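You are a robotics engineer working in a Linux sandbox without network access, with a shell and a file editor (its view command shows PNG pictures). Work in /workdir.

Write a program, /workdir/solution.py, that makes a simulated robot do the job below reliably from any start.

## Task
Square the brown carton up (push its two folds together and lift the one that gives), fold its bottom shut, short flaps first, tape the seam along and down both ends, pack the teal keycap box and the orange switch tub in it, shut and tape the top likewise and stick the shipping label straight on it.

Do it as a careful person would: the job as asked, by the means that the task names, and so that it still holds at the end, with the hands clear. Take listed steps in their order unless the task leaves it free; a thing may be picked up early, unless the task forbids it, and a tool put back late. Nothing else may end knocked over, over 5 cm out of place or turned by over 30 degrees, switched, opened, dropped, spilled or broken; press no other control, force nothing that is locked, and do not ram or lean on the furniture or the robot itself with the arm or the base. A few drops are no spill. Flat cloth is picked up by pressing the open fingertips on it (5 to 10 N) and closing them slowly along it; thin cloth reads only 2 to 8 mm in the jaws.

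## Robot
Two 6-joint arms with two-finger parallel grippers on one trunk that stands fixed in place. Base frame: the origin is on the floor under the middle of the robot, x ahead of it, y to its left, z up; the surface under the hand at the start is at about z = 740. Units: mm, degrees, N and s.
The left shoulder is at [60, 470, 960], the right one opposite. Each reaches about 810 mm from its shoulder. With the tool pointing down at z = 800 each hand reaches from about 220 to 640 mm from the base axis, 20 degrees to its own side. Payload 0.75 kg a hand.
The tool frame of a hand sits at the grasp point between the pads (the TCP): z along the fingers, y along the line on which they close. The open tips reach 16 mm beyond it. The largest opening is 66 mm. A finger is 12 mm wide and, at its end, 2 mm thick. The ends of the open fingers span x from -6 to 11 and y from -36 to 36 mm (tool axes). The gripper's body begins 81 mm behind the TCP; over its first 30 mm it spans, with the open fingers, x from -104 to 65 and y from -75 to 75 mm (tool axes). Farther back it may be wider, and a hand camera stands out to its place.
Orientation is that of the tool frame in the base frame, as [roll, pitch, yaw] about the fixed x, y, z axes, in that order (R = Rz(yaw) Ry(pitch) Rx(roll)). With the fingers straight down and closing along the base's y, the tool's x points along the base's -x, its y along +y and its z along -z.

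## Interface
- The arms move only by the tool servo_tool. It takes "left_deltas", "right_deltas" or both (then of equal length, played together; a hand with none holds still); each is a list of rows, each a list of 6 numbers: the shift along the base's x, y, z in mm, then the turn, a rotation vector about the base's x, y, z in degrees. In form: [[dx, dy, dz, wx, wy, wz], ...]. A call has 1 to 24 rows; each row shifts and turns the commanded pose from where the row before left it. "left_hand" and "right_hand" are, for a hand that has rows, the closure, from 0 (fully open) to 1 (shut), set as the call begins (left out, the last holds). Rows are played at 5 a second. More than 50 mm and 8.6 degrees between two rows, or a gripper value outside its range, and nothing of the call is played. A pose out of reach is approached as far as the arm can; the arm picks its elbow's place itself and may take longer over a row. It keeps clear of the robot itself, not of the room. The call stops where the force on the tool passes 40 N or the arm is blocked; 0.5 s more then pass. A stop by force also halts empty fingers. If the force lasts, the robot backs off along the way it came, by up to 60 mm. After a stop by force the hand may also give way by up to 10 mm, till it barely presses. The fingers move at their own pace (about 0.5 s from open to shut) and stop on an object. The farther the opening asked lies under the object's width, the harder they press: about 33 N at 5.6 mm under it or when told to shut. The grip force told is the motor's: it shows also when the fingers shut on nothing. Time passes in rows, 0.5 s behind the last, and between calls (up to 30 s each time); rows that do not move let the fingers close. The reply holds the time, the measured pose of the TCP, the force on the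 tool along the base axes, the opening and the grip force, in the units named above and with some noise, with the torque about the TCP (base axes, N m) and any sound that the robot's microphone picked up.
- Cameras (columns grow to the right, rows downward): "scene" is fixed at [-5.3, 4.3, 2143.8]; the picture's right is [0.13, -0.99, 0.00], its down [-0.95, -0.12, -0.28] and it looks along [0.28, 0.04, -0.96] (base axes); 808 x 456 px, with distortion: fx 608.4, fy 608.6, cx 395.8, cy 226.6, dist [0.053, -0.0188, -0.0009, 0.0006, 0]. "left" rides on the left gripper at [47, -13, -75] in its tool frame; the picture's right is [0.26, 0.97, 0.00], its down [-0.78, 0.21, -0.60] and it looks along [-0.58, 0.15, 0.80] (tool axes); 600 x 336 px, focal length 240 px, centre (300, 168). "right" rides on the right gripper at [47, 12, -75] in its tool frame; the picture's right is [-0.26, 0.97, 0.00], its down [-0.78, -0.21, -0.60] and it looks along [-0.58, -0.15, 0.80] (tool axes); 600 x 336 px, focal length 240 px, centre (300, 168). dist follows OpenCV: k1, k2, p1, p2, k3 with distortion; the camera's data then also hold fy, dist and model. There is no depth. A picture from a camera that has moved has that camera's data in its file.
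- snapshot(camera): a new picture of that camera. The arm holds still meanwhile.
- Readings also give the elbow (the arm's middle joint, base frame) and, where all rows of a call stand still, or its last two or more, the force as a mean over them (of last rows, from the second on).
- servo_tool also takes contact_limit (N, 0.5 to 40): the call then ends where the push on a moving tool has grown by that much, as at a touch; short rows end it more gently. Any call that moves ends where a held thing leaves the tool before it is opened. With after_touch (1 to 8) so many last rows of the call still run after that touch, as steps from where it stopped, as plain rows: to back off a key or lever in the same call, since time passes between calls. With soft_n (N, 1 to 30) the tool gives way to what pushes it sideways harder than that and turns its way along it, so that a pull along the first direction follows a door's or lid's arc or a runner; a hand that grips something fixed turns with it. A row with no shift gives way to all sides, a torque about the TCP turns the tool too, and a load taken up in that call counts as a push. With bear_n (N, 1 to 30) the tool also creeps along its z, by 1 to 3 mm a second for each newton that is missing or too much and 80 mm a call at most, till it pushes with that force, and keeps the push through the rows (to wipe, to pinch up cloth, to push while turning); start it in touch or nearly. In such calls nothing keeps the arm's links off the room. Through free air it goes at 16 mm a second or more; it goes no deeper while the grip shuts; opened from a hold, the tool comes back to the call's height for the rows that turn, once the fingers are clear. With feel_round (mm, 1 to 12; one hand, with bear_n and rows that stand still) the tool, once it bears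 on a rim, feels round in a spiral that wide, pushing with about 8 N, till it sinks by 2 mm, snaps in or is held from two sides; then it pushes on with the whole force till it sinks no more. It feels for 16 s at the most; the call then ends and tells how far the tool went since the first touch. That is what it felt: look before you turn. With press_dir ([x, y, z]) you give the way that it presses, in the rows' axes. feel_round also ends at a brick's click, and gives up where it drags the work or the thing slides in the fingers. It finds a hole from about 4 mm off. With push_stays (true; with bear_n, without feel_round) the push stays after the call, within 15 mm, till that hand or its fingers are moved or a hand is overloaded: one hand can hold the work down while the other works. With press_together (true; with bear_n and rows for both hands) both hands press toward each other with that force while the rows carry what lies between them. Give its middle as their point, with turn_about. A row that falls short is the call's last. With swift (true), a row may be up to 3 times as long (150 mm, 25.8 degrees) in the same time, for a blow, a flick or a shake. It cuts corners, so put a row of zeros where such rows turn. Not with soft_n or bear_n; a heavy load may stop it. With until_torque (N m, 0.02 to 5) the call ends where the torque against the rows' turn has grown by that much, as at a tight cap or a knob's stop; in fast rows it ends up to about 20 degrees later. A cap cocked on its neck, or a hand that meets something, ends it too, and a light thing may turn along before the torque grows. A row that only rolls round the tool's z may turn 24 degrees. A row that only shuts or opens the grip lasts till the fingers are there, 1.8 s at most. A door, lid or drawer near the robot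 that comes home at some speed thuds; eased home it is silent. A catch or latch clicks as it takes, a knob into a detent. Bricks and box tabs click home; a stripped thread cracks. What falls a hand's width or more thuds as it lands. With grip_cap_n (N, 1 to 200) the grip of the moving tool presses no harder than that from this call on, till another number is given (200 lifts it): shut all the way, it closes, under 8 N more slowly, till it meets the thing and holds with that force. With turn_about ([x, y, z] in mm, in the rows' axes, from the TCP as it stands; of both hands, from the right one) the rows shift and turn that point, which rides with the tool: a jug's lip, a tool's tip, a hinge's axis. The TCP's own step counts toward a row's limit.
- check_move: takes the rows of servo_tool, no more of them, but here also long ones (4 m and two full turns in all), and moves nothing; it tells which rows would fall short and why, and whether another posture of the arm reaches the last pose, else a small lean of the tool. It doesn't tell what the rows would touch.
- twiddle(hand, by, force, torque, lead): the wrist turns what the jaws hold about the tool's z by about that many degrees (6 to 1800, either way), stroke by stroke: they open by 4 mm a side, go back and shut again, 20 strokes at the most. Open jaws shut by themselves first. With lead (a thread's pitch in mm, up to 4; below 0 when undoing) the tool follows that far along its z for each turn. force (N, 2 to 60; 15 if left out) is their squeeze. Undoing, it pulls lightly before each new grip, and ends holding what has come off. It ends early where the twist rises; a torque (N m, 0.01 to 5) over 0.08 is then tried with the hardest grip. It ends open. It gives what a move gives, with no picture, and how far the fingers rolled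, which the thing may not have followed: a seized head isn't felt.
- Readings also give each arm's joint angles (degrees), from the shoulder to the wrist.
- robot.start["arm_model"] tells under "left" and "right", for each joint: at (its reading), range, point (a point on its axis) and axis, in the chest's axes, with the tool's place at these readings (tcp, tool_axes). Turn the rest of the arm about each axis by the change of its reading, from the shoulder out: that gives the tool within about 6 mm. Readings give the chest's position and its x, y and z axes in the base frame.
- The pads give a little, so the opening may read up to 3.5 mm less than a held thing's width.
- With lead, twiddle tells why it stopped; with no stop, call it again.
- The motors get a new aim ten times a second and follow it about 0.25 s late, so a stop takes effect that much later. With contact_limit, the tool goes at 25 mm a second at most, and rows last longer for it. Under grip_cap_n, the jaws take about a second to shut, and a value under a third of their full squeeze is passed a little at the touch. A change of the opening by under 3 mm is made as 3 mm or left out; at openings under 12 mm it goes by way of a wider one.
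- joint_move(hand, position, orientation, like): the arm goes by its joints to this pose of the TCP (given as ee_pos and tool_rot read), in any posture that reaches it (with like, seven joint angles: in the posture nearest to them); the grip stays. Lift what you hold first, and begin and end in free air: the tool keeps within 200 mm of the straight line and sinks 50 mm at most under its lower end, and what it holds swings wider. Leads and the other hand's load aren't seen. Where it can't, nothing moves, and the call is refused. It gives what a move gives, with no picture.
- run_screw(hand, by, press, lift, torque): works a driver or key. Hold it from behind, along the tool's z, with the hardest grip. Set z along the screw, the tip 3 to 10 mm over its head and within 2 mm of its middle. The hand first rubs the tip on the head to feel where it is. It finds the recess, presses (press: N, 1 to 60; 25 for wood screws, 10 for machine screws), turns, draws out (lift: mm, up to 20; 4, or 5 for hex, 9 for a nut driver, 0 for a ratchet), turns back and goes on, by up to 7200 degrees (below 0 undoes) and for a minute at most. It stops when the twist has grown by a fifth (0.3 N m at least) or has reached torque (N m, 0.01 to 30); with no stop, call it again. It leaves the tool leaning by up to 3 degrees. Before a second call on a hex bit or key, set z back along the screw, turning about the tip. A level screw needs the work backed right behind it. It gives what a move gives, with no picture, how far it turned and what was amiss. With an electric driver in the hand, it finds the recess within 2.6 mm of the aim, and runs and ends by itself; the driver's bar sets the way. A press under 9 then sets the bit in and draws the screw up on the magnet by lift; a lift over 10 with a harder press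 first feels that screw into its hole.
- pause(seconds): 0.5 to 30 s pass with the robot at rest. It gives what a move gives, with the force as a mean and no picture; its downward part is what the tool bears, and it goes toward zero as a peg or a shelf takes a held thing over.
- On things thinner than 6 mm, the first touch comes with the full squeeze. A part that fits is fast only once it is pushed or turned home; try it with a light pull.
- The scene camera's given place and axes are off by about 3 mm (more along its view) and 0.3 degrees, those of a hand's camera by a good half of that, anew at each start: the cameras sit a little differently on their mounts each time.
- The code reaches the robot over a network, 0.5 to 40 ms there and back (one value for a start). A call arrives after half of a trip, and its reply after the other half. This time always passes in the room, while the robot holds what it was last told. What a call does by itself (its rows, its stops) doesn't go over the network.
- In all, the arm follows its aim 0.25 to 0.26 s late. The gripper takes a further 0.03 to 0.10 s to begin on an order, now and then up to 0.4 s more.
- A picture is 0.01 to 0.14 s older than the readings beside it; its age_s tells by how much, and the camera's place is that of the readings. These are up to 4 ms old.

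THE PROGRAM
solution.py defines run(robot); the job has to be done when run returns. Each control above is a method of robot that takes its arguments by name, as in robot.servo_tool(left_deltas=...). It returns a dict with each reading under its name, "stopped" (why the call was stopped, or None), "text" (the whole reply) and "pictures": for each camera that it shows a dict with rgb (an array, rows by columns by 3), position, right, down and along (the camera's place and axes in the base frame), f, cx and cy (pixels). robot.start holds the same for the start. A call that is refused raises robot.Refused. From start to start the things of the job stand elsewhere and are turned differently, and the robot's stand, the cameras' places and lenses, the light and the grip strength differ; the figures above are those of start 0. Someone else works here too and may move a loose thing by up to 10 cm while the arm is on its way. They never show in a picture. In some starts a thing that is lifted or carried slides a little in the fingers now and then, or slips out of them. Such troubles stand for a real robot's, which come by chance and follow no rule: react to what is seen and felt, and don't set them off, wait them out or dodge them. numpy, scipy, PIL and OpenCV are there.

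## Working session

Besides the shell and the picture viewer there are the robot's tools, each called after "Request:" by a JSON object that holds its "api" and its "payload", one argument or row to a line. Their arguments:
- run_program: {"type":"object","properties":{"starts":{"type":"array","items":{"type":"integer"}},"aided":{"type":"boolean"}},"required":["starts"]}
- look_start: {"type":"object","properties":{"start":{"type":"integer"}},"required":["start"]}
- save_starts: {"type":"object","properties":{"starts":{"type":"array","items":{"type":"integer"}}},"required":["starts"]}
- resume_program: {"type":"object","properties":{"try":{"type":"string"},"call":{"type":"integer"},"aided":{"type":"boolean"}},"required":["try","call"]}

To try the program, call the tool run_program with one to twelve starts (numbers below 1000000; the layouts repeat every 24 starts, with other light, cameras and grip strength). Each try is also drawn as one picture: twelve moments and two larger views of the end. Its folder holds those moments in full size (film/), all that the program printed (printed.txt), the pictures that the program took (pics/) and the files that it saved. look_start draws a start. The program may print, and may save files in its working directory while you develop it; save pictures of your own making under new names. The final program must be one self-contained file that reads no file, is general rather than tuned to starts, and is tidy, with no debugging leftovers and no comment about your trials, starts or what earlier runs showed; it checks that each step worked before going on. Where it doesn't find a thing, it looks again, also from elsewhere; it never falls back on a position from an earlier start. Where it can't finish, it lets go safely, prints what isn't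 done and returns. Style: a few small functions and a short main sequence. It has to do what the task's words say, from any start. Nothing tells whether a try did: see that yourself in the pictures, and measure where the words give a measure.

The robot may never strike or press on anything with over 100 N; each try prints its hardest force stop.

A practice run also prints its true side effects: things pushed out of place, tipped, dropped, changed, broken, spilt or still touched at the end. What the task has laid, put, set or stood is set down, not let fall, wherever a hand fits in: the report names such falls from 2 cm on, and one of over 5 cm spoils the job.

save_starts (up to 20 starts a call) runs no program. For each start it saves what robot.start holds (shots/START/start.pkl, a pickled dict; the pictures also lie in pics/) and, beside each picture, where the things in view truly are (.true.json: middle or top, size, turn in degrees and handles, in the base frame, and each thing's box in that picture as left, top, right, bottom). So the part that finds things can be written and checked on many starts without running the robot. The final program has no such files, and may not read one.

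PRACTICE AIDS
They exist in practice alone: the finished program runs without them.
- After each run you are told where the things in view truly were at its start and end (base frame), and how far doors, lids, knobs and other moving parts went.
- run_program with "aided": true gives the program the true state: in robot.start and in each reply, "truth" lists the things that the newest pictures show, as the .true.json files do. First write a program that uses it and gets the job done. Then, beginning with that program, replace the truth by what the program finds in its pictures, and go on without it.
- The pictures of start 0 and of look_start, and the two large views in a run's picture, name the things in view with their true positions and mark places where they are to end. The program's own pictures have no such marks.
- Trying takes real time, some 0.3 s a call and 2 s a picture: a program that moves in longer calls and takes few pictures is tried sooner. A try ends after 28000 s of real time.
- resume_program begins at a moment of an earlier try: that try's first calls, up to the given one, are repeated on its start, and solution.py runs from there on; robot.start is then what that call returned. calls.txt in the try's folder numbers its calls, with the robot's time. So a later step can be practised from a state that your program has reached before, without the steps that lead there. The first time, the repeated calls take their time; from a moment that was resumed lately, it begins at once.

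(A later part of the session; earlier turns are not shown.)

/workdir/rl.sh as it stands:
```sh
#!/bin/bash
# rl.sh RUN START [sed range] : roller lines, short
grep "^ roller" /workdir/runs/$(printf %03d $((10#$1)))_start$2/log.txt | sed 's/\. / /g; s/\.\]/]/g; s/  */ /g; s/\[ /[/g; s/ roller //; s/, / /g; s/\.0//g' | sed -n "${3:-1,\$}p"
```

```bash
cd /workdir; cat s2/g_tape.py
```

```text
# ---------------------------------------------------------------- taping

def gun_grasp(slant):
    """The left hand on the tape gun's handle. Fingers that lie slantwise across it are not pried apart so easily."""
    return pose((-38, -17, 15), rot_y(-slant) @ aim(-UP, (0, -1, 0))) @ pose((0, 0, -9))


ROLLER, NOSE, SLANT = vec(142, -51, 30), vec(148, 0, 0), 44
FIRST_GRASP, GUN_GRASP = gun_grasp(0), gun_grasp(SLANT)
GUN_SHAPE = ([(35 + 40 * cos(a), 8 + 40 * sin(a), z, 15) for a in range(0, 360, 36) for z in (14, 44)]
             + [(x, -18, 29, 18) for x in (-140, -110, -80)] + [(142, -51, z, 13) for z in (12, 46)])
GUN_SIDE = dashed(vec((-37.5, -37.5, 70.5, 148.5, 142, 101, -37.5), (-32.5, 24.5, 24.5, -46.5, -57, -45.5, -32.5), -1),
                  vec((-45, -153, -153, -45), (-29, -29, -8, -8), 12), circle(35, 8, 5, 54)[2:12], circle(35, 8, 4, 37)[2:8])
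RISEN = vec(25, -18, 90, 0, 62, -10)  # a posture with the gun hanging high up

NEAR_END, FAR_END = (-1, 1), (1, 56)  # the end walls: which side they are on, and how the gun leans there
LEG = 46  # how far the roller goes down them

# Between the end walls: where the roller is (x, z), how the gun leans, and how hard it presses down.
ONTO_THE_TOP = [(-126, 2, -4, 0), (-126, 26, -4, 0), (-94, 26, -4, 0), (-92, 10, -4, 9)]
ALONG_THE_TOP = [(-75, 9, 0, 12), (-25, 10, 9, 17), (40, 10, 10, 17), (85, 10, 11, 17)]
OFF_THE_TOP = [(100, 10, 22, 13), (112, 12, 42, 3), (126, 4, 56, 0), (126, -12, 56, 0)]


def gun_pose(x, z, lean):
    """The hanging gun in the frame of the carton's top, with its roller at x and z."""
    return tip_at(vec(x, 0, z), aim((0, 1, 0), (-cos(lean), 0, sin(lean))), ROLLER)


WAITING = shifted(gun_pose(-145, 35, -4), (0, 90, 0))
STROKE = np.array([WAITING, *(gun_pose(*at) for at in ((-140, 20, -4), (-125, -50, -14), (40, 12, 8), (130, 0, 66), (130, -50, 66), (150, -50, 35), (155, 30, 10)))])


def holding_choices(arm):
    """Ways for the open right hand to press both long flaps shut, clear of the gun at the near end.

    The fingers come down well across the seam, so that neither gets in between the flaps, and only then turn."""
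    x, tilt, way = combinations((35, 50, 65), (37, 44), (38, 44))
    poses = np.stack([tip_at(vec(x, 0, up), rot_z(np.minimum(way, most)) @ rot_y(180 - tilt))
                      for up, most in ((65, 24), (26, 24), (16, 90), (0, 90), (65, 90))], 1)
    gun = gun_pose(-85, 15, -4)
    return poses[hand_gaps(arm, poses[:, -2:], [block(gun, (-153, -60, 0), (150, 60, 58))] + hand_blocks(gun @ GUN_GRASP, 22), OPEN) > 8]


def holding_margins(rig, tops):
    """The margins of these ways on some tops. The robot stops where the right forearm comes near the hand with the gun."""
    poses = tops[:, None, None] @ holding_choices(rig.right)
    elbow, wrist, _ = chain(-1, joints(-1, poses[:, :, -2:]))
    forearm = apply(inverse(tops)[:, None], np.linspace(elbow, wrist, 8))
    other_hand = [part for at in ((-120, -55, 0), (-120, -15, 0), (-90, 20, -4)) for part in hand_blocks(gun_pose(*at) @ GUN_GRASP, OPEN)]
    return np.minimum(margins(rig, rig.right, poses, opening=OPEN), distances(forearm, other_hand).min((0, 3)) - 66)


def taping_scores(rig, sites):
    top = rig.carton.top
    needs = [reaching(rig, rig.left, raised(STROKE, top)[None] @ GUN_GRASP, held=in_tool(GUN_GRASP, GUN_SHAPE), opening=22),
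             lambda sites: holding_margins(rig, raised(sites, top))]
    return site_scores(sites, needs, crampedness(rig, sites) + remoteness(sites, 395, 30, 46, 6))


def rising_way(rig, place, grasp=GUN_GRASP):
    """Poses in which the left hand lets the gun turn slantwise in its fingers, and then those in which it swings it upright.

    The gun's nose stays on the table until it nearly hangs."""
    shares = np.linspace(0, 1, 7)
    tipped = place @ tip_at(NOSE, rot_y(SLANT * shares), NOSE)
    slanting = tipped @ stepped(FIRST_GRASP, difference(FIRST_GRASP, grasp) * shares[:, None])
    way = -np.sign(joints(1, slanting[0])[5])
    x, y, yaw, tilt = np.linspace((*origin(tipped[-1])[:2], yaw_of(place), SLANT),
                                  (rig.edge / 2 + 290, 415 - 10 * way, 125 * way - 8, 65), 9)[1:].T
    swinging = pose(vec(x, y, TABLE + NOSE[0] * sin(tilt) - 2), rot_z(yaw) @ rot_y(tilt)) @ grasp
    return list(slanting), [*swinging, shifted(swinging[-1], (-40, 0, 200)), forward(1, RISEN)]


def hold_gun(rig, grasp):
    rig.gun_grasp = grasp
    rig.left.hold(in_tool(grasp, GUN_SHAPE), 4.0, apply(inverse(grasp), (20, 0, 28)), apply(inverse(grasp), ROLLER))


def take_gun(rig):
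    arm = rig.left

    def plan(place):
        twists = np.arange(-14, 15, 2)
        choices = place @ pose(origin(FIRST_GRASP), rot_z(twists) @ FIRST_GRASP[:3, :3])
        return [choices[(np.abs(twists) + 99 * (arm.room(arm.joints(choices)) < 6)).argmin()]]

    grasp, = approach(rig, arm, GUN, plan)
    rig.move({arm: raised(grasp, 45)}, grips={arm: 50})
    rig.settle(arm)
    rig.move({arm: grasp}, step=10)
    rig.grip({arm: 0})
    check_grip(arm, GUN, 22)
    hold_gun(rig, GUN_GRASP)
    del rig.places[GUN]
    rig.gun_home = grasp @ inverse(FIRST_GRASP)
    slanting, swinging = rising_way(rig, rig.gun_home)
    rig.follow({arm: slanting}, step=10, grip_cap_n=6)
    rig.move({arm: arm.target}, grip_cap_n=200)
    rig.follow({arm: swinging}, step=20, turn=5, batch=12)
    check_grip(arm, GUN, 22)


def put_gun_back(rig):
    """Lay the tape gun back where it was taken from, if it was."""
    arm = rig.left
    if rig.gun_home is None:
        return
    park(rig, rig.right)
    if len(arm.held):
        way = np.concatenate(rising_way(rig, rig.gun_home, rig.gun_grasp))
        if origin(arm.pose)[1] < 300:
            travel(rig, {arm: way[-1]})
        rig.follow({arm: list(way[norm(origin(way) - origin(arm.pose)).argmin()::-1])}, step=15, turn=4, batch=12, grip_cap_n=200)
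        arm.hold()
    rig.places[GUN], rig.gun_home = rig.gun_home, None
    rig.grip({arm: 50})
    rig.move({arm: raised(arm.target, 100)})


def fit_gun(hand_pose, views):
    """The hand's pose on the gun, which may have slid and turned in the fingers, and how well that fits the views."""
    def grasps(p):
        return pose(origin(GUN_GRASP) + p[..., 3:], rot_y(-p[..., 0]) @ rot_x(p[..., 1]) @ rot_z(p[..., 2]) @ GUN_GRASP[:3, :3])

    def model(p):
        return placed(hand_pose @ inverse(grasps(p)), GUN_SIDE), None

    fits = [fit(views, model, (turn, 0, 0, 0, 0, 0), (12, 5, 4, 12, 8, 12), ((0, 3, 4, 5), range(6))) for turn in (-25, -10, 5)]
    best, quality = max(fits, key=lambda found: found[1])
    return grasps(best), quality


def measure_gun(rig):
    """Where the hand is on the hanging gun, as the other hand's camera shows it."""
    arm, frame = rig.left, rig.carton.frame
    travel(rig, {arm: frame @ WAITING @ GUN_GRASP})
    gun, views = arm.pose @ inverse(GUN_GRASP), []
    for ways in (range(140, 161, 5), range(80, 101, 5)):
        views += views_from(rig, {rig.right: vantage(rig, rig.right, apply(gun, (40, 0, 29)), 270, (55, 65, 75), ways)})[1:]
    grasp, quality = fit_gun(arm.pose, views)
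    gun_note(rig, grasp, quality)  # DEV
    if quality < 0.2:
        raise Failed("the tape gun does not show in the hand")
    hold_gun(rig, grasp)


def hold_flaps(rig):
    """Press both long flaps shut with the open right hand."""
    arm, carton = rig.right, rig.carton
    above, *landing, T, _ = carton.frame @ holding_choices(arm)[pick_best(arm, holding_margins(rig, carton.frame[None])[0])]
    travel(rig, {arm: above}, OPEN)
    rig.move({arm: raised(above, -10)})
    rig.settle(arm)
    rig.follow({arm: [(down, -3 * UP) for down in landing]}, step=6, turn=4)
    rig.move({arm: (T, -24 * UP)}, step=6, grips={arm: 60})
    shut = Carton(carton.frame, carton.top, carton.skew, [90] * 4).sought([View(rig), View(rig, arm), View(rig, rig.left)])
    if not shut or abs(origin(arm.pose)[2] - origin(T)[2]) > 10:
        raise Failed("the long flaps do not press shut")
    carton.frame = shut.frame
    return T


def press(rig, arm, points, obstacles, force, tilts=(10, 20, 30, 40)):
    """Press on some points in turn with the shut fingertips, and stay on the last."""
    axes = best_axes(rig, arm, lambda axes: [tip_at(point + up * UP, axes) for up in (0, 40) for point in points[::3]],
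                     [obstacles] * 2 * len(points[::3]), tilts)
    travel(rig, {arm: tip_at(points[0] + 40 * UP, axes)}, 0)
    for point in points:
        rig.follow({arm: [raised(arm.target, 15)] * (point is not points[0]) + [tip_at(point + 12 * UP, axes)]})
        rig.move({arm: (tip_at(point, axes), -force * UP)}, step=6)


class Roller:
    """Leads the roller of the gun in the left hand over the carton. Tape only sticks where it presses with some 5 N.

    Pushing on an end wall pries the gun askew in the fingers. Their opening tells how far, and the hand makes up for it."""

    def __init__(self, rig):
        self.rig, self.snug, self.shift = rig, rig.left.opening, 0

    def grasp(self, side):
        pried = side * np.interp(self.rig.left.opening - self.snug, (0.1, 0.5, 1.2, 2.4, 4), (0, 3.5, 6.5, 9, 11))
        return pose(origin(self.rig.gun_grasp), rot_z(pried) @ self.rig.gun_grasp[:3, :3])

    def place(self, side=0):
        return apply(inverse(self.rig.carton.frame) @ self.rig.left.pose @ inverse(self.grasp(side)), ROLLER) - (self.shift, 0, 0)

    def lead(self, x, z, lean, down=0, onward=0, step=6, side=0):
        """Go to a place and push down and along the seam. Returns where the roller has come to."""
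        rig = self.rig
        rig.heard = ""
        rig.move({rig.left: pushing(rig.carton.frame, gun_pose(x + self.shift, z, lean) @ self.grasp(side), onward, 0, -down)}, step=step)
        tape_note(rig, self.grasp(side), (round(x), z, lean, down, float(onward), rig.heard))  # DEV
        return self.place(side)

    def press_wall(self, side, lean, z, push):
        """Roll along an end wall. Returns what was heard."""
        self.lead(side * np.clip(side * self.place(side)[0], 110, 124), z, lean, onward=-side * push, side=side)
        return self.rig.heard

    def catch(self, end, heights):
        """Rub on an end wall, harder and harder, until tape is heard to come off the roll. Returns a push that will do."""
        for push in (4, 5, 6, 7, 8):
            if any("rip" in self.press_wall(*end, z, push) for z in heights):
                return max(push + 0.5, 5.5)
        raise Failed("the tape does not catch on the carton")


def tape_near_end(roller):
    roller.lead(-140, 20, -4, step=15)
    if roller.lead(-130, -LEG, -4, step=15)[2] > 15 - LEG:
        raise Failed("the tape gun does not get down beside the carton")
    push = roller.catch(NEAR_END, (-LEG, -LEG, 18 - LEG))
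    for z in (-LEG, -28, -14):
        roller.press_wall(*NEAR_END, z, push)
    roller.shift = np.clip(roller.place(-1)[0] + 119, 0, 12)
    roller.press_wall(*NEAR_END, -2, push)
    if [roller.lead(*station) for station in ONTO_THE_TOP][-1][2] < 5:
        raise Failed("the tape gun does not get onto the carton")


def tape_far_end(roller):
    for station in OFF_THE_TOP:
        roller.lead(*station)
    push = roller.catch(FAR_END, (-14, -14, -28))
    for z in (-38, -2 - LEG):
        roller.press_wall(*FAR_END, z, push)
    for lean in (44, 36, 30, 24):
        if "snap" in roller.press_wall(FAR_END[0], lean, -2 - LEG, 4) and lean < 40:
            break
    roller.lead(150, -LEG, 35, step=10)
    roller.lead(155, 30, 10, step=10)


def run_tape(rig):
    """Lay tape up the near end, along the seam and down the far end, and cut it."""
    (left, right), carton, roller = rig.arms, rig.carton, Roller(rig)
    held = hold_flaps(rig)
    tape_near_end(roller)
    rig.move({right: raised(held, 60)}, step=12)
    park(rig, right)
    for station in ALONG_THE_TOP:
        if abs(roller.lead(*station, onward=1, step=10)[2] - 11) > 11:
            raise Failed("the tape gun runs off the seam")
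    press(rig, right, [apply(carton.frame, (-50, -45, 0))], carton.blocks(range(4)) + arm_blocks(left), 20, (20, 30, 40, 45))
    stage(rig, 'pinned')  # DEV
    tape_far_end(roller)
    rig.move({right: raised(right.pose, 60)})


def tape_contrast(views, carton):
    """For places up the near end, along the seam and down the far end: how much redder they are than the card beside them."""
    x, z = vec(-109, -109, *range(-90, 91, 20), 109, 109), vec(-27, -14, *[0] * 10, -14, -27)
    points = apply(carton.frame, vec(x[:, None], vec(-10, 10, -58, -48, 48, 58), z[:, None] - 1))
    normals, redder, seen = vec(np.sign(x) * (z < 0), 0, z == 0) @ carton.frame[:3, :3].T, 0, 0
    for view in views:
        facing = np.maximum((unit(origin(view.pose) - points[:, 0]) * normals).sum(1) - 0.25, 0) * view.sample(view.free, points).min(1)
        red, _, blue = np.moveaxis(np.log(view.sample(cv2.blur(view.rgb, (3, 3)), points) + 1.0), -1, 0)
        redder, seen = redder + facing * ((red - blue)[:, :2].min(1) - np.median((red - blue)[:, 2:], 1)), seen + facing
    log('tape', np.int32(100 * redder / (seen + 1e-9)), np.round(seen[[0, 1, 6, -2, -1]], 1))  # DEV
    return redder[seen > 0] / seen[seen > 0]


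def check_tape(rig):
    frame = rig.carton.frame
    views = views_from(rig, {arm: vantage(rig, arm, apply(frame, (80 * arm.side, 0, -20)), 350, (45, 55),
                                          yaw_of(frame) + 90 + 90 * arm.side + vec(25, 35, 45)) for arm in rig.arms})
    shut = Carton(frame, rig.carton.top, rig.carton.skew, [90] * 4).sought(views)
    if not shut or np.any(tape_contrast(views, shut) < 0.12):
        raise Failed("the tape does not cover the seam and both ends")
    rig.carton = shut


def tape_seam(rig):
    fold_long_flaps(rig)
    bring(rig, slide_shut, taping_scores, range(32, 57, 4))
    park(rig, rig.right)
    take_gun(rig)
    measure_gun(rig)
    stage(rig, 'measured')  # DEV
    run_tape(rig)
    put_gun_back(rig)
    check_tape(rig)


# ---------------------------------------------------------------- turning the carton over and packing it

TURNS = np.r_[[0] * 4, np.linspace(0, 180, 9), 180, 180]
TURNING_WAY = pose(vec(0, 0, np.r_[108, 138, 155, 170, [175] * 9, 74, 60]), rot_y(-TURNS))  # frames of the carton's middle


def turning_choices(side):
    spin, tilt = combinations(range(0, 360, 15), (-12, 12))
    stations = [(0, 40, 120), (0, 40, 0), *((i, 0, 0) for i in range(0, len(TURNS), 2)), (-1, 40, 0), (-1, 40, 120)]
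    return np.stack([raised(TURNING_WAY[i], up) @ side_pose(side, gap, spin, tilt * cos(TURNS[i])) for i, gap, up in stations], 1), spin, tilt


def turning_scores(rig, sites):
    needs = [reaching(rig, arm, turning_choices(arm.side)[0], opening=OPEN) for arm in rig.arms]
    return site_scores(sites, needs, crampedness(rig, sites, 120) + remoteness(sites, 385, 30, 8, 3))


def turn_over(rig):
    """Take the upside-down carton between both hands by its long walls and turn it end over end."""
    if rig.carton.top == UPRIGHT:
        return
    bring(rig, slide_shut, turning_scores, range(-10, 21, 5))
    site, holds = raised(rig.carton.frame, -UPSIDE_DOWN), {}
    for arm in rig.arms:
        choices, spins, tilts = turning_choices(arm.side)
        best = best_of(rig, arm, site @ choices, (), OPEN)
        holds[arm] = spins[best], tilts[best]

    def both(i, gap=0, push=0, up=0):
        return {arm: pushing(site, raised(TURNING_WAY[i], up) @ side_pose(arm.side, gap, spin, tilt * cos(TURNS[i])), 0, -arm.side * push, 0)
                for arm, (spin, tilt) in holds.items()}

    travel(rig, poses_of(both(0, 40, up=120)), OPEN)
    rig.follow(together([both(0, 35), both(0, 8)]))
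    rig.follow(together([both(0), both(0, push=11)]), step=5)
    rig.follow(together([both(i, push=11) for i in range(1, len(TURNS) - 1)]), step=15, turn=6, batch=12)
    rig.follow(together([both(-1, push=11), both(-1, 6, up=2)]), step=5)
    rig.follow(together([both(-1, 40, up=2), both(-1, 40, up=120)]), step=15)
    rig.carton = Carton(site, UPRIGHT)
    observe(rig)


def spread_long_flaps(rig):
    for _ in range(3):
        if rig.carton.flaps[[LEFT, RIGHT]].max() < -25:
            return
        push_flaps(rig, [Spreading(rig, rig.left, LEFT), Spreading(rig, rig.right, RIGHT)])
        observe(rig)
    raise Failed("the long flaps do not stay spread")


def pack(rig, name):
    floor = raised(rig.carton.frame, 10 - UPRIGHT)
    if name == KEYCAPS:
        y, goals = -24, [pose((x, 0, 3), rot_x(-8) @ rot_z(turn)) for x in (-20, 0, 20) for turn in (0, 180)]
    else:
        y, goals = 38, [pose((x, 0, 0), rot_z(turn)) for x in (-25, 0, 25) for turn in range(0, 360, 15)]
    carry(rig, rig.right, name, floor @ shifted(np.array(goals), (0, y, 0)), 120 * UP - y * floor[:3, 1], spare=10)
    views = observe(rig)
    inside = apply(rig.carton.frame, grid((-95, -68), (95, 68), THINGS[name].patches[0][0, 2] + 5 - UPRIGHT, 4))
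    log('inside', name, [16 * np.sum(votes(rig, views, [c], inside) > 0.3) for c in ('teal', 'orange')])  # DEV
    if np.sum(votes(rig, views, THINGS[name].colours[:1], inside) > 0.3) < 20:
        raise Failed(f"the {name} does not show in the carton")
    del rig.places[name]


# ---------------------------------------------------------------- the label

PARCEL = block(np.eye(4), (-109, -79, -UPRIGHT), (109, 79, 0))
HELD_END = vec(-36, 0, 0)  # in the label's frame; this end hangs over the feeder's edge
LABEL_OUTLINE = dashed(vec((-25, 50, 50, -25), (-38, -38, 38, 38), 0))
LABEL_GOALS = pose((0, 26, 0), rot_z(vec(0, 180)))  # on one long flap, as the leaflet shows it


def pinches(tilt):
    """Choices for the right hand on the label's end. Once off the feeder, the label lies as it would with no tilt."""
    return np.array([tip_at(HELD_END + (0, y, 0), rot_z(turn) @ rot_y(tilt) @ aim((1, 0, 0), (0, 0, spin)))
                     for y, turns in ((0, (-20, 0, 20)), (-22, (20, 35, 50))) for turn in turns for spin in (1, -1)])


def peeling_choices(rig):
    """For each pinch and some tilts: the hand before the label, on it and with it."""
    on = np.stack([pinches(tilt) for tilt in (25, 30, 35)], 1)
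    return raised(rig.places[LABEL], 75) @ np.stack([on @ pose((0, 0, -45)), on, shifted(on, (-32, 0, 80))], 2)


def laying_pose(hold, pitch, angle, up=0, back=0):
    """The hand that holds the label's end at some pitch while the other end lies in its place."""
    return shifted(tip_at(HELD_END, rot_y(pitch), HELD_END) @ hold, (86 - 86 * cos(angle) - back, 0, 86 * sin(angle) + up))


LAYINGS = list(itertools.product(LABEL_GOALS, (30, 38, 46)))


def laying_margins(rig, tops, holds):
    """For some places of the parcel's top and some holds on the label, the margins of each goal and pitch."""
    choices = np.stack([np.stack([goal @ laying_pose(holds, pitch, *at) for at in ((50, 35), (10,), (10, 50, 60))], 1)
                        for goal, pitch in LAYINGS], 1)
    above = hand_gaps(rig.right, choices, [PARCEL], 14)
    return np.minimum(margins(rig, rig.right, tops[:, None, None, None] @ choices, opening=14), 4 * above)


def peeling_margins(rig, tops):
    choices = peeling_choices(rig)
    beside = hand_gaps(rig.right, inverse(tops)[:, None, None, None] @ choices, [PARCEL], 14)
    return np.minimum(margins(rig, rig.right, choices, opening=14, but=[LABEL]), beside - 6)


def pinch_margins(rig, tops):
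    return np.minimum(peeling_margins(rig, tops).max(2), laying_margins(rig, tops, pinches(0)).max(2))


def labelling_scores(rig, sites):
    here = raised(rig.carton.frame, -UPRIGHT)
    return site_scores(sites, [lambda sites: pinch_margins(rig, raised(sites, UPRIGHT))],
                       crampedness(rig, sites) + remoteness(sites, *origin(here)[:2], yaw_of(here), 2))


def take_label(rig):
    """Peel the label off its feeder."""
    arm, at, top = rig.right, origin(raised(rig.places[LABEL], 75)), rig.carton.frame[None]
    locate(rig, LABEL, views_from(rig, {arm: vantage(rig, arm, at, 230, (0, 15, 30))}))
    pinch = pick_best(arm, pinch_margins(rig, top)[0])
    before, pinching, peeled = peeling_choices(rig)[pinch, peeling_margins(rig, top)[0, pinch].argmax()]
    travel(rig, {arm: raised(before, 40)}, 22)
    rig.move({arm: before})
    rig.settle(arm)
    rig.move({arm: pinching}, step=6)
    rig.settle(arm)
    rig.grip({arm: 0})
    rig.label_hold = pinches(0)[pinch]
    arm.hold(in_tool(rig.label_hold, [(x, 0, -10, 35) for x in (0, 30)]))
    rig.move({arm: peeled}, step=6, batch=4)


def measure_label(rig):
    """Where the hand is on the label, which sags and may have turned in the fingers."""
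    (left, right), hold = rig.arms, rig.label_hold
    label = right.pose @ inverse(hold)
    views = views_from(rig, {left: vantage(rig, left, origin(label), 260, (25, 35, 45), range(-150, -89, 15))})

    def slips(p):
        return tip_at(HELD_END + vec(p[..., 0], p[..., 1], 0), rot_y(p[..., 2]) @ rot_x(p[..., 3]) @ rot_z(p[..., 4]), HELD_END)

    fits = [fit(views, lambda p: (placed(label @ slips(p), LABEL_OUTLINE), None), (0, 0, sag, 0, 0), (6, 6, 10, 10, 12), [range(5)])
            for sag in (0, 10, 25)]
    best, quality = max(fits, key=lambda found: found[1])
    log('label in hand', best, round(quality, 2))  # DEV
    if quality < 0.2:
        rig.label_hold = None
        right.hold()
        raise Failed("the label does not show in the fingers")
    rig.label_hold = inverse(slips(best * (1, 1, 0, 1, 1))) @ hold
    return best[2]


def lay_label(rig):
    """Lay the label down from its free end, pin it with the other hand and let go."""
    left, right = rig.arms
    goal, pitch = LAYINGS[pick_best(right, laying_margins(rig, rig.carton.frame[None], rig.label_hold[None])[0, 0])]

    def laying(*at):
        return rig.carton.frame @ goal @ laying_pose(rig.label_hold, pitch, *at)

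    hover_over_carton(rig, laying(50, 35))
    touching = pitch + np.clip(measure_label(rig), 0, 20)
    rig.move({right: laying(touching, 14)})
    rig.settle(right)
    rig.follow({right: [laying(angle, 0, back) for angle, back in zip(np.linspace(touching, 10, 4), range(4))]}, step=5, batch=4)
    held, away = right.target, [laying(10, 0, 40), laying(10, 50, 60)]
    rig.label_hold = None
    right.hold()
    press(rig, left, [apply(rig.carton.frame @ goal, (28, 0, 0))], rig.carton.blocks(range(4)) + hand_blocks(held), 8)
    rig.grip({right: 12})
    rig.move({right: away[0]}, step=5)
    rig.move({right: away[1]})
    rig.move({left: raised(left.target, 40)})


def label_on_carton(rig):
    """The label's pose on the carton's top; None if it is not there."""
    views, at = observe(rig), origin(rig.carton.frame)
    return find(rig, views, LABEL, at[:2] - 80, at[:2] + 80, at[2] - 77)


def rub_label(rig, label):
    spots = [(0, 0), (-38, 0), (-38, 26), (0, 26), (38, 26), (38, 0), (38, -26), (0, -26), (-38, -26)]
    park(rig, rig.right)
    press(rig, rig.left, [apply(label, (x, y, 77)) for x, y in spots], rig.carton.blocks(range(4)), 8)
    rig.move({rig.left: raised(rig.left.target, 60)})


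def stick_label(rig):
    if rig.label_hold is None and label_on_carton(rig) is None:
        bring(rig, slide_shut, labelling_scores, range(0, 49, 8))
        take_label(rig)
    if rig.label_hold is not None:
        lay_label(rig)
    label = label_on_carton(rig)
    if label is None:
        raise Failed("the label is not on the carton")
    rub_label(rig, label)
    skew = wrap(yaw_of(label) - yaw_of(rig.carton.frame), 180)
    log('label', origin(inverse(rig.carton.frame) @ label).round(), round(skew, 1))  # DEV
    if abs(skew) > 6:
        print("Not done as asked: the label sits askew.")
```

```bash
cd /workdir; cat s2/h_main.py; cat s2/b_arm.py; W=170 ./lc.sh 96 4 581 604; ./rl.sh 96 4 '1,45p'
```

```text
# ---------------------------------------------------------------- the job

def clear_table(rig):
    for name in sorted((KEYCAPS, TUB), key=lambda name: origin(rig.places[name])[1]):
        persist(rig, set_aside, name)
    park(rig, rig.right)


def fold_flaps(rig):
    tuck_short_flaps(rig)
    fold_long_flaps(rig)


def fill(rig):
    bring_to_folding(rig)
    spread_long_flaps(rig)
    for name in (KEYCAPS, TUB):
        if name in rig.places:
            pack(rig, name)


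STEPS = [(survey, "finding the things"), (clear_table, "making room"), (square_up, "squaring the carton up"),
         (stand_up, "standing it on end"), (fold_flaps, "folding its bottom shut"), (tape_seam, "taping its bottom"),
         (turn_over, "turning it upright"), (fill, "packing it"), (fold_flaps, "folding its top shut"),
         (tape_seam, "taping its top"), (stick_label, "sticking the label on")]


def run(robot):
    rig = Rig(robot)
    for number, (step, _) in enumerate(STEPS):
        try:
            persist(rig, step)
        except Failed as trouble:
            print(f"Stopped because {trouble}. Not done: {', '.join(name for _, name in STEPS[number:])}.")
            break
    with contextlib.suppress(Failed):
        persist(rig, park, look=False)


# ---------------------------------------------------------------- moving the soft arms

SAG = vec(.8, .16, .165, .6, .3, 3.2)  # degrees that a joint yields per N m
PLAY = vec(.25, .08, .32, .22, .15, .28)  # degrees that friction holds a joint back
PLAY_BY_LOAD = vec(0, .08, .055, 0, .05, 0)
OPEN = 66


def camera_pose(data):
    u, _, vt = np.linalg.svd(np.stack([data["right"], data["down"], data["along"]], 1))
    return pose(data["position"], u @ vt)


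class Arm:
    """One arm: its readings, its calibration, what it holds and what it was last told."""

    def __init__(self, name, side, reply):
        self.name, self.side = name, side
        self.offsets, self.mount = np.zeros(6), np.eye(4)
        self.trim, self.lean = np.zeros(6), np.zeros(6)
        self.push, self.adrift = np.zeros(3), False
        self.hold()
        self.read(reply)
        self.aim = self.q
        self.command = self.command_for(self.q)
        self.eye = inverse(self.reading) @ camera_pose(reply["pictures"][name])

    def hold(self, spheres=(), weight=0.0, weight_at=(0, 0, 0), push_at=(0, 0, 0)):
        """Note what the hand holds: its shape, its weight and where it pushes with it (tool frame)."""
        self.held, self.weight, self.weight_at, self.push_at = np.reshape(spheres, (-1, 4)), weight, weight_at, push_at

    def read(self, reply):
        axes = Rotation.from_euler("xyz", reply[self.name + "_tool_rot"], degrees=True).as_matrix()
        self.reading = pose(reply[self.name + "_ee_pos"], axes)
        self.q = joints(self.side, self.reading, reply[self.name + "_joint angles"][5] < 0)
        self.opening = reply[self.name + "_grip_width"]

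    @property
    def pose(self):
        return forward(self.side, self.q + self.offsets)

    @property
    def posture(self):
        return self.aim + self.offsets

    @property
    def target(self):
        return forward(self.side, self.posture)

    def joints(self, T):
        return joints(self.side, T, self.aim[4] < 0)

    def room(self, posture):
        return room(posture - self.offsets)

    def torques(self, q):
        """The torques that the arm's weight, its load and its push put on the joints."""
        elbow, wrist, T = chain(self.side, q + np.array([-np.eye(6), np.eye(6)]) / 2)
        lifting = (7.6 * elbow + 8.1 * wrist + 4.4 * origin(T) + self.weight * apply(T, self.weight_at)) @ UP
        before, after = lifting + apply(T, self.push_at) @ self.push
        return (before - after) / 1000 / np.radians(1)

    def command_for(self, q):
        """The pose to command so that the joints come to read q."""
        self.lean = np.clip(self.lean + (q - self.aim) / 0.3, -1, 1)
        self.aim, torques = q, self.torques(q)
        return forward(self.side, q - SAG * torques + (PLAY + PLAY_BY_LOAD * np.abs(torques)) * self.lean + self.trim)

    def leg(self, T, by_joints, count):
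        """Evenly spaced postures on the way to the pose T."""
        if self.room(self.joints(T)) < min(0, room(self.aim) - 1):
            log(self.joints(T))  # DEV
            raise Failed(f"the {self.name} arm does not reach {origin(T).round()}")
        shares = np.linspace(0, 1, count + 1)[:, None]
        if by_joints:
            return self.posture + (self.joints(T) - self.posture) * shares
        return self.joints(stepped(self.target, difference(self.target, T) * shares))

    def rows_needed(self, T, push, by_joints, step, turn):
        poses = forward(self.side, self.leg(T, by_joints, 6))
        parts = 6 * np.array([difference(a, b) for a, b in zip(poses, poses[1:])])
        return int(max(norm(parts[:, :3]).max() / step, norm(parts[:, 3:]).max() / turn, norm(push - self.push) / 4) + .99)

    def commands(self, T, push, by_joints, count):
        found = []
        for q, self.push in zip(self.leg(T, by_joints, count)[1:], np.linspace(self.push, push, count + 1)[1:]):
            found.append(self.command_for(q - self.offsets))
        return found


class Rig:
    """Both arms, and what is known of the table. All poses given to it are true poses."""

    def __init__(self, robot):
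        self.robot = robot
        self.left, self.right = self.arms = Arm("left", 1, robot.start), Arm("right", -1, robot.start)
        self.scene_mount, self.gains = np.eye(4), {}
        self.edge, self.furniture, self.clutter, self.places, self.carton = None, [], None, {}, None
        self.heard, self.gun_home, self.gun_grasp, self.label_hold = "", None, None, None

    def other(self, arm):
        return self.right if arm is self.left else self.left

    def ask(self, control, **arguments):
        try:
            reply = getattr(self.robot, control)(**arguments)
        except self.robot.Refused as refusal:
            raise Failed(f"the robot refused a move: {refusal}")
        for arm in self.arms:
            arm.read(reply)
        self.heard += reply["text"].partition("heard:")[2].partition("\n")[0]
        note(self, reply, arguments)  # DEV
        return reply

    def wait(self, seconds=0.5):
        self.ask("pause", seconds=seconds)

    def play(self, commands, grips=None, batch=24, **options):
        """Send lists of commanded poses, one pose a row."""
        hands = {arm.name + "_hand": 1 - opening / OPEN for arm, opening in (grips or {}).items()}
        for first in range(0, len(next(iter(commands.values()))), batch):
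            rows = {arm: rows_between([arm.command] + poses[first:first + batch]) for arm, poses in commands.items()}
            reply = self.ask("servo_tool", **{arm.name + "_deltas": rows[arm].tolist() for arm in rows}, **hands, **options)
            if reply["stopped"] or "out of reach" in reply["text"]:
                for arm in rows:
                    arm.command, arm.aim, arm.push, arm.adrift = arm.reading, arm.q, np.zeros(3), True
                why = reply["stopped"] or reply["text"].partition("as far as the arm can: ")[2]
                raise Failed(f"a move fell short: {why.split(';')[0].split(' (the')[0]}")
            for arm in rows:
                for row in rows[arm]:
                    arm.command = stepped(arm.command, row)

    def follow(self, paths, step=25.0, turn=5.0, by_joints=False, **options):
        """Lead the arms through their lists of poses, in straight lines or by their joints.

        A pose may come paired with the force that the tool is to exert there."""
        commands = {arm: [] for arm in paths}
        before = {arm: (arm.aim, arm.push) for arm in paths}
        try:
            for goals in zip(*paths.values()):
                goals = {arm: goal if isinstance(goal, tuple) else (goal, np.zeros(3)) for arm, goal in zip(paths, goals)}
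                count = max(1, *(arm.rows_needed(*goal, by_joints, step, turn) for arm, goal in goals.items()))
                for arm, goal in goals.items():
                    commands[arm] += arm.commands(*goal, by_joints, count)
        except Failed:
            for arm in paths:
                arm.aim, arm.push = before[arm]
            raise
        self.play(commands, **options)

    def move(self, targets, **options):
        self.follow({arm: [goal] for arm, goal in targets.items()}, **options)

    def grip(self, openings):
        self.play({arm: [arm.command] for arm in openings}, openings)

    def settle(self, *arms):
        """In free air, trim the commands until the tools are at their targets."""
        for _ in range(3):
            off = [arm for arm in arms if norm(difference(arm.pose, arm.target) * [1, 1, 1, 1.5, 1.5, 1.5]) > 1.2]
            for arm in off:
                error = np.where(np.abs(arm.aim - arm.q) > 0.08, arm.aim - arm.q, 0)
                arm.lean, arm.trim = np.where(error, np.sign(error), arm.lean), np.clip(arm.trim + error, -1.2, 1.2)
            if off:
                self.play({arm: [arm.command_for(arm.aim)] for arm in off})

    def jump(self, arm, posture):
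        """Have the robot itself go to a nearby posture. This passes a straight wrist, and finds the command again after a stop."""
        aim, command = arm.aim, arm.command_for(posture - arm.offsets)
        arm.aim = aim
        self.ask("joint_move", hand=arm.name, position=origin(command).tolist(), like=np.insert(posture, 2, 0).tolist(),
                 orientation=Rotation.from_matrix(command[:3, :3]).as_euler("xyz", True).tolist())
        arm.aim, arm.command, arm.adrift = posture - arm.offsets, command, False


def rows_between(poses):
    rows = np.array([difference(a, b) for a, b in zip(poses, poses[1:])])
    return np.round(rows / np.maximum(1, np.maximum(norm(rows[:, :3]) / 49.5, norm(rows[:, 3:]) / 8.5))[:, None], 3)
 #581 slid1495 l[383 155 883] e[0 2 0] F[2 0 1] C377,121,22 btf=45 bw=91 ftf=51 ltf=87 lw=89 rbf=89 rtf=87
 #582 slid1495 r[450 -54 900] e[0 -1 0] F[1 0 3] C377,121,22 btf=45 bw=91 ftf=51 ltf=87 lw=89 rbf=89 rtf=87
 #583 slid1496 l[387 144 802] e[0 1 -1] F[-5 3 2] r[446 -46 819] e[-1 -2 -1] F[-7 -6 2] C377,121,22 btf=45 bw=91 ftf=51 ltf=87 lw=89 rbf=89 rtf=87
 #584 slid1497 l[352 111 798] e[4 1 -5] F[2 1 -4] r[463 -33 820] e[-9 5 0] F[-5 -12 2] C375,122,42 btf=44 bw=91 ftf=51 ltf=87 lw=89 rbf=89 rtf=87
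 #585 slid1497 l[348 110 802] e[0 0 -1] F[4 -2 -5] r[470 -38 820] e[-2 0 0] F[-10 -8 1] C374,122,44 btf=44 bw=91 ftf=51 ltf=87 lw=89 rbf=89 rtf=87
 #586 slid1498 l[339 120 882] e[0 1 -1] F[-1 0 -4] r[480 -49 899] e[-1 -2 -1] F[-1 0 -4] C374,122,44 btf=44 bw=91 ftf=51 ltf=87 lw=89 rbf=89 rtf=87
 #587 view1013 l[377 205 1083] e[-1 1 -1] F[0 0 -3] C374,122,44 btf=44 bw=91 ftf=51 ltf=87 lw=89 rbf=89 rtf=87
 #588 view1013 r[377 -136 1083] e[0 -1 0] F[7 6 3] C374,122,44 btf=44 bw=91 ftf=51 ltf=87 lw=89 rbf=89 rtf=87
 #589 view1013 C374,122,44 btf=44 bw=91 ftf=51 ltf=87 lw=89 rbf=89 rtf=87
carton #592 P12 q0.35 [436 70 44 -1 91 52 86 43] 
site taping [406 35] 44 [17, 17] score 9 here 2
 #593 slid1495 l[358 144 901] e[-1 0 -1] F[0 0 3] C374,122,44 btf=44 bw=91 ftf=51 ltf=87 lw=89 rbf=89 rtf=87 rw=89
 #594 slid1495 r[504 -15 893] e[0 -2 0] F[-10 -8 1] C374,122,44 btf=44 bw=91 ftf=51 ltf=87 lw=89 rbf=89 rtf=87 rw=89
 #595 slid1496 l[364 135 820] e[-3 -2 -2] F[-3 4 1] r[495 -4 813] e[-2 0 1] F[5 4 -1] C374,122,44 btf=44 bw=91 ftf=51 ltf=87 lw=89 rbf=89 rtf=87 rw=89
 #596 slid1497 l[343 103 818] e[6 3 -4] F[-8 12 1] r[461 -27 812] e[-4 11 -1] F[13 3 -5] C373,122,44 btf=44 bw=91 ftf=51 ltf=87 lw=89 rbf=89 rtf=87 rw=89
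 #597 slid1497 l[337 101 819] e[0 1 -2] F[3 -5 -3] r[464 -38 812] e[-2 0 -1] F[3 4 -3] C373,122,44 btf=44 bw=91 ftf=51 ltf=87 lw=89 rbf=89 rtf=87 rw=89
 #598 slid1498 l[328 109 900] e[-1 0 -2] F[0 0 -4] r[473 -47 892] e[-1 0 0] F[-2 -1 -5] C373,122,44 btf=44 bw=91 ftf=51 ltf=87 lw=89 rbf=89 rtf=87 rw=89
 #599 view1013 l[377 206 1082] e[-1 1 -2] F[0 0 -3] C373,122,44 btf=44 bw=91 ftf=51 ltf=87 lw=89 rbf=89 rtf=87 rw=89
 #600 view1013 r[378 -136 1082] e[0 -1 -1] F[0 0 -4] C373,122,44 btf=44 bw=91 ftf=51 ltf=87 lw=89 rbf=89 rtf=87 rw=89
 #601 view1013 C373,122,44 btf=44 bw=91 ftf=51 ltf=87 lw=89 rbf=89 rtf=87 rw=89
carton #604 P15 q0.35 [435 70 44 -4 92 52 86 43] 
site taping [406 35] 44 [17, 17] score 9 here 6sed: -e expression #1, char 6: extra characters after command
```

```bash
cd /workdir; cat s2/c_plan.py; sed -n 1,177p s2/a_geom.py | grep -n "^def \|^[A-Z_]* *=" ; cat rl.sh
```

```text
# ---------------------------------------------------------------- keeping clear

TIP = vec(2.5, 0, 16)


def block(T, low, high):
    """An obstacle: the box between two corners in the frame T."""
    return T @ pose(np.add(low, high) / 2), np.abs(np.subtract(high, low)) / 2


def bar(a, b, radius):
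    return block(pose(a, aim(b - a, (0.1, 1, 0.2))), (-radius, -radius, -radius), (radius, radius, norm(b - a) + radius))


def hand_blocks(T, opening=0):
    wide = opening / 2 + 22
    return [block(T, (-20, -wide, -73), (20, wide, 0)), block(T, (-22, -77, -97), (22, 77, -71)),
            block(T, (0, -28, -97), (65, 28, -68)), block(T, (-124, -26, -145), (0, 26, -92)),
            block(T, (-42, -42, -230), (42, 42, -97))]


def arm_blocks(arm):
    elbow, wrist, T = chain(arm.side, arm.q + arm.offsets)
    held = [block(T, sphere[:3] - sphere[3], sphere[:3] + sphere[3]) for sphere in arm.held]
    return [bar(shoulder(arm.side), elbow, 50), bar(elbow, wrist, 40)] + hand_blocks(T, arm.opening) + held


def hand_spheres(arm, opening):
    """Spheres (x, y, z, radius) that cover the hand, but for its fingertips."""
    finger = [(7, 4, -6, 6), (11, 9, -24, 10), (16, 13, -44, 13), (10, 13, -62, 14)]
    spheres = [(i * x, j * (y + opening / 2), z, r) for x, y, z, r in finger for i in (1, -1) for j in (1, -1)]
    spheres += [(x, y, -84, 15) for x in (-9, 9) for y in (-62, -31, 0, 31, 62)]
    spheres += [(30, -13 * arm.side, -85, 10), (51, -13 * arm.side, -82, 14), (-50, 0, -124, 14), (-80, 0, -122, 24),
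                (-102, 0, -112, 24), (-12, 0, -120, 36), (0, 0, -160, 42), (0, 0, -200, 42)]
    return np.array(spheres, float)


def distances(points, blocks):
    """How far each point is from the nearest block."""
    least = np.full(points.shape[:-1], 999.0)
    for T, half in blocks:
        x, y, z = np.moveaxis(np.abs((points - origin(T)) @ T[:3, :3]) - half, -1, 0)
        outside = np.sqrt(np.maximum(x, 0) ** 2 + np.maximum(y, 0) ** 2 + np.maximum(z, 0) ** 2)
        least = np.minimum(least, outside + np.minimum(np.maximum(np.maximum(x, y), z), 0))
    return least


def gaps(arm, q, spheres, blocks, weights=1.0):
    """The least gap that postures leave between the blocks and the forearm or some spheres on the hand."""
    elbow, wrist, T = chain(arm.side, q)
    forearm = distances(np.linspace(wrist, elbow, 6), blocks).min(0) - 35
    return np.minimum(forearm, ((distances(apply(T, spheres[:, :3]), blocks) - spheres[:, 3]) * weights).min(-1))


def surroundings(rig, but=()):
    """The furniture and the things on the table, without the carton."""
    things = [block(T, *box) for name, T in rig.places.items() if name not in but for box in THINGS[name].boxes]
    return rig.furniture + things


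def margins(rig, arm, choices, obstacles=(), opening=0, but=(), flipped=False, held=()):
    """For lists of tool poses, how clear each keeps of the joints' ends and of the obstacles, less some for strain.

    obstacles holds a list of further blocks for each of the first poses of a list."""
    q, spheres = joints(arm.side, choices, flipped), np.r_[hand_spheres(arm, opening), np.reshape(held, (-1, 4))]
    weights = np.ones(len(spheres))
    weights[:16] = 90 / (16 - spheres[:16, 2])  # a small gap will do near the fingertips
    score = np.minimum(3 * arm.room(q).min(-1) - 12, 20)
    reached = (score > -7.5) & (np.abs(np.diff(q, axis=-2)) < 120).all((-1, -2))
    for i, near in itertools.zip_longest(range(choices.shape[-3]), obstacles, fillvalue=[]):
        score[reached] = np.minimum(score[reached], gaps(arm, q[reached, i], spheres, surroundings(rig, but) + near, weights))
    return np.where(reached, score - np.abs(np.abs(q[..., 3:]) - vec(0, 60, 0)).max(-2).sum(-1) / 60, -999)


def hand_gaps(arm, choices, obstacles, opening):
    """For lists of tool poses, how clear the hand itself keeps of some obstacles."""
    spheres = hand_spheres(arm, opening)
    return (distances(apply(choices, spheres[:, :3]), obstacles) - spheres[:, 3]).min((-1, -2))


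def pick_best(arm, scores):
    plan_note(arm, scores)  # DEV
    if scores.max() < -40:
        raise Failed(f"the {arm.name} hand cannot get to where it is needed")
    return scores.argmax()


def best_of(rig, arm, choices, *details, cost=0.0):
    """The number of the list of tool poses with the best margin."""
    return pick_best(arm, margins(rig, arm, np.asarray(choices), *details) - cost)


def best_poses(rig, arm, choices, *details, **more):
    return choices[best_of(rig, arm, choices, *details, **more)]


def tip_at(point, axes, tip=TIP):
    return pose(point - axes @ tip, axes)


def leaning(*tilts):
    """Tool axes that lean every way and are rolled every way."""
    tilt, way, spin = combinations(tilts, range(0, 360, 15), range(0, 360, 30))
    return rot_z(way) @ rot_y(180 - tilt) @ rot_z(spin)


def best_axes(rig, arm, poses_for, obstacles, tilts):
    """The best way to lean the shut hand, for the list of poses that poses_for makes of tool axes."""
    axes = leaning(*tilts)
    return axes[best_of(rig, arm, np.stack(poses_for(axes), 1), obstacles)]


def route(rig, arm, goal, opening):
    """Postures on a short and clear way to a posture, and the gap by which that way is worse than its ends."""
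    blocks = surroundings(rig) + arm_blocks(rig.other(arm)) + (rig.carton.blocks() if rig.carton else [])
    spheres = np.r_[hand_spheres(arm, opening), arm.held, [(2, -opening / 2, 10, 7), (2, opening / 2, 10, 7)]]
    start, ends = arm.posture, forward(arm.side, np.array([arm.posture, goal]))
    wanted = min(20, gaps(arm, np.array([start, goal]), spheres, blocks).min() - 1)
    for count, lift, stray in ((1, 0, 0), (30, 120, 0), (60, 220, 12), (150, 280, 30)):
        chance = np.random.default_rng(count)
        lifted = arm.joints(shifted(ends, chance.uniform((-.3, -.3, 0), (.3, .3, 1), (count, 2, 3)) * lift))
        middle = lifted.mean(1) + chance.normal(0, stray, (count, 6)) * vec(1, 1, 1, .5, .5, .5)
        ways = np.stack(np.broadcast_arrays(start, lifted[:, 0], middle, lifted[:, 1], goal), 1)
        q = np.linspace(ways[:, :-1], ways[:, 1:], 9 if lift else 16)
        clear = gaps(arm, q, spheres, blocks)
        reached = arm.room(q[..., 1:, :]).min((0, 2)) > min(3, arm.room(np.array([start, goal])).min() - 1)
        reached &= q[..., 2].min((0, 2)) > min(start[2], goal[2], 45) - 3
        worst = np.where(reached, clear.min((0, 2)) - wanted, -99)
        cost = np.abs(np.diff(ways, axis=1)).sum(1) @ vec(1, 1, 1, 1, 1, .3) / 20 + np.maximum(25 - clear, 0).mean((0, 2))
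        best = (cost - 20 * np.minimum(worst, 0)).argmin()
        if worst[best] >= 0:
            break
    return ways[best, 1:] if lift else [goal], min(worst[best], 0) + max(wanted - 4, 0)


def travel(rig, goals, opening=None):
    """Bring each arm in turn to its pose, round whatever is in the way, and set the fingers meanwhile."""
    waiting = list(goals)
    for _ in range(2 * len(goals)):
        arm = waiting.pop(0)
        width = opening[arm] if isinstance(opening, dict) else opening
        way, margin = route(rig, arm, arm.joints(goals[arm]), max(width or 0, arm.opening))
        route_note(arm, way, margin)  # DEV
        if margin < -6 or waiting and gaps(arm, way[-1], hand_spheres(arm, OPEN), arm_blocks(waiting[0])) < 10:
            waiting.append(arm)
            continue
        arm.trim = np.zeros(6)
        rig.follow({arm: list(forward(arm.side, np.array(way)))}, by_joints=True, step=40, turn=7.5,
                   grips=None if width is None else {arm: width})
        if arm.adrift:
            rig.jump(arm, arm.posture)
        if not waiting:
            return
    raise Failed(f"the {waiting[0].name} arm finds no clear way")
15:TABLE = 740.0
16:UP = np.array([0.0, 0.0, 1.0])
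25:def vec(*values):
29:def norm(v):
33:def unit(v):
37:def sin(degrees):
41:def cos(degrees):
45:def arccos(value):
49:def bearing(x, y):
53:def wrap(degrees, period=360):
57:def rot_about(axis, angle):
65:def rot_x(angle):
69:def rot_y(angle):
73:def rot_z(angle):
77:def rot(vector):
81:def pose(position=(0, 0, 0), axes=np.eye(3)):
87:def level(x, y, yaw, z=TABLE):
91:def origin(T):
95:def yaw_of(T):
99:def inverse(T):
103:def apply(T, points):
109:def shifted(T, by):
113:def raised(T, by):
117:def aim(along, closing):
124:def difference(a, b):
129:def stepped(T, row):
133:def combinations(*ranges):
144:def shoulder(side):
148:def chain(side, q):
159:def forward(side, q):
163:def joints(side, T, flipped=False):
175:def room(q):
#!/bin/bash
# rl.sh RUN START [sed range] : roller lines, short
grep "^ roller" /workdir/runs/$(printf %03d $((10#$1)))_start$2/log.txt | sed 's/\. / /g; s/\.\]/]/g; s/  */ /g; s/\[ /[/g; s/ roller //; s/, / /g; s/\.0//g' | sed -n "${3:-1,\$}p"
```

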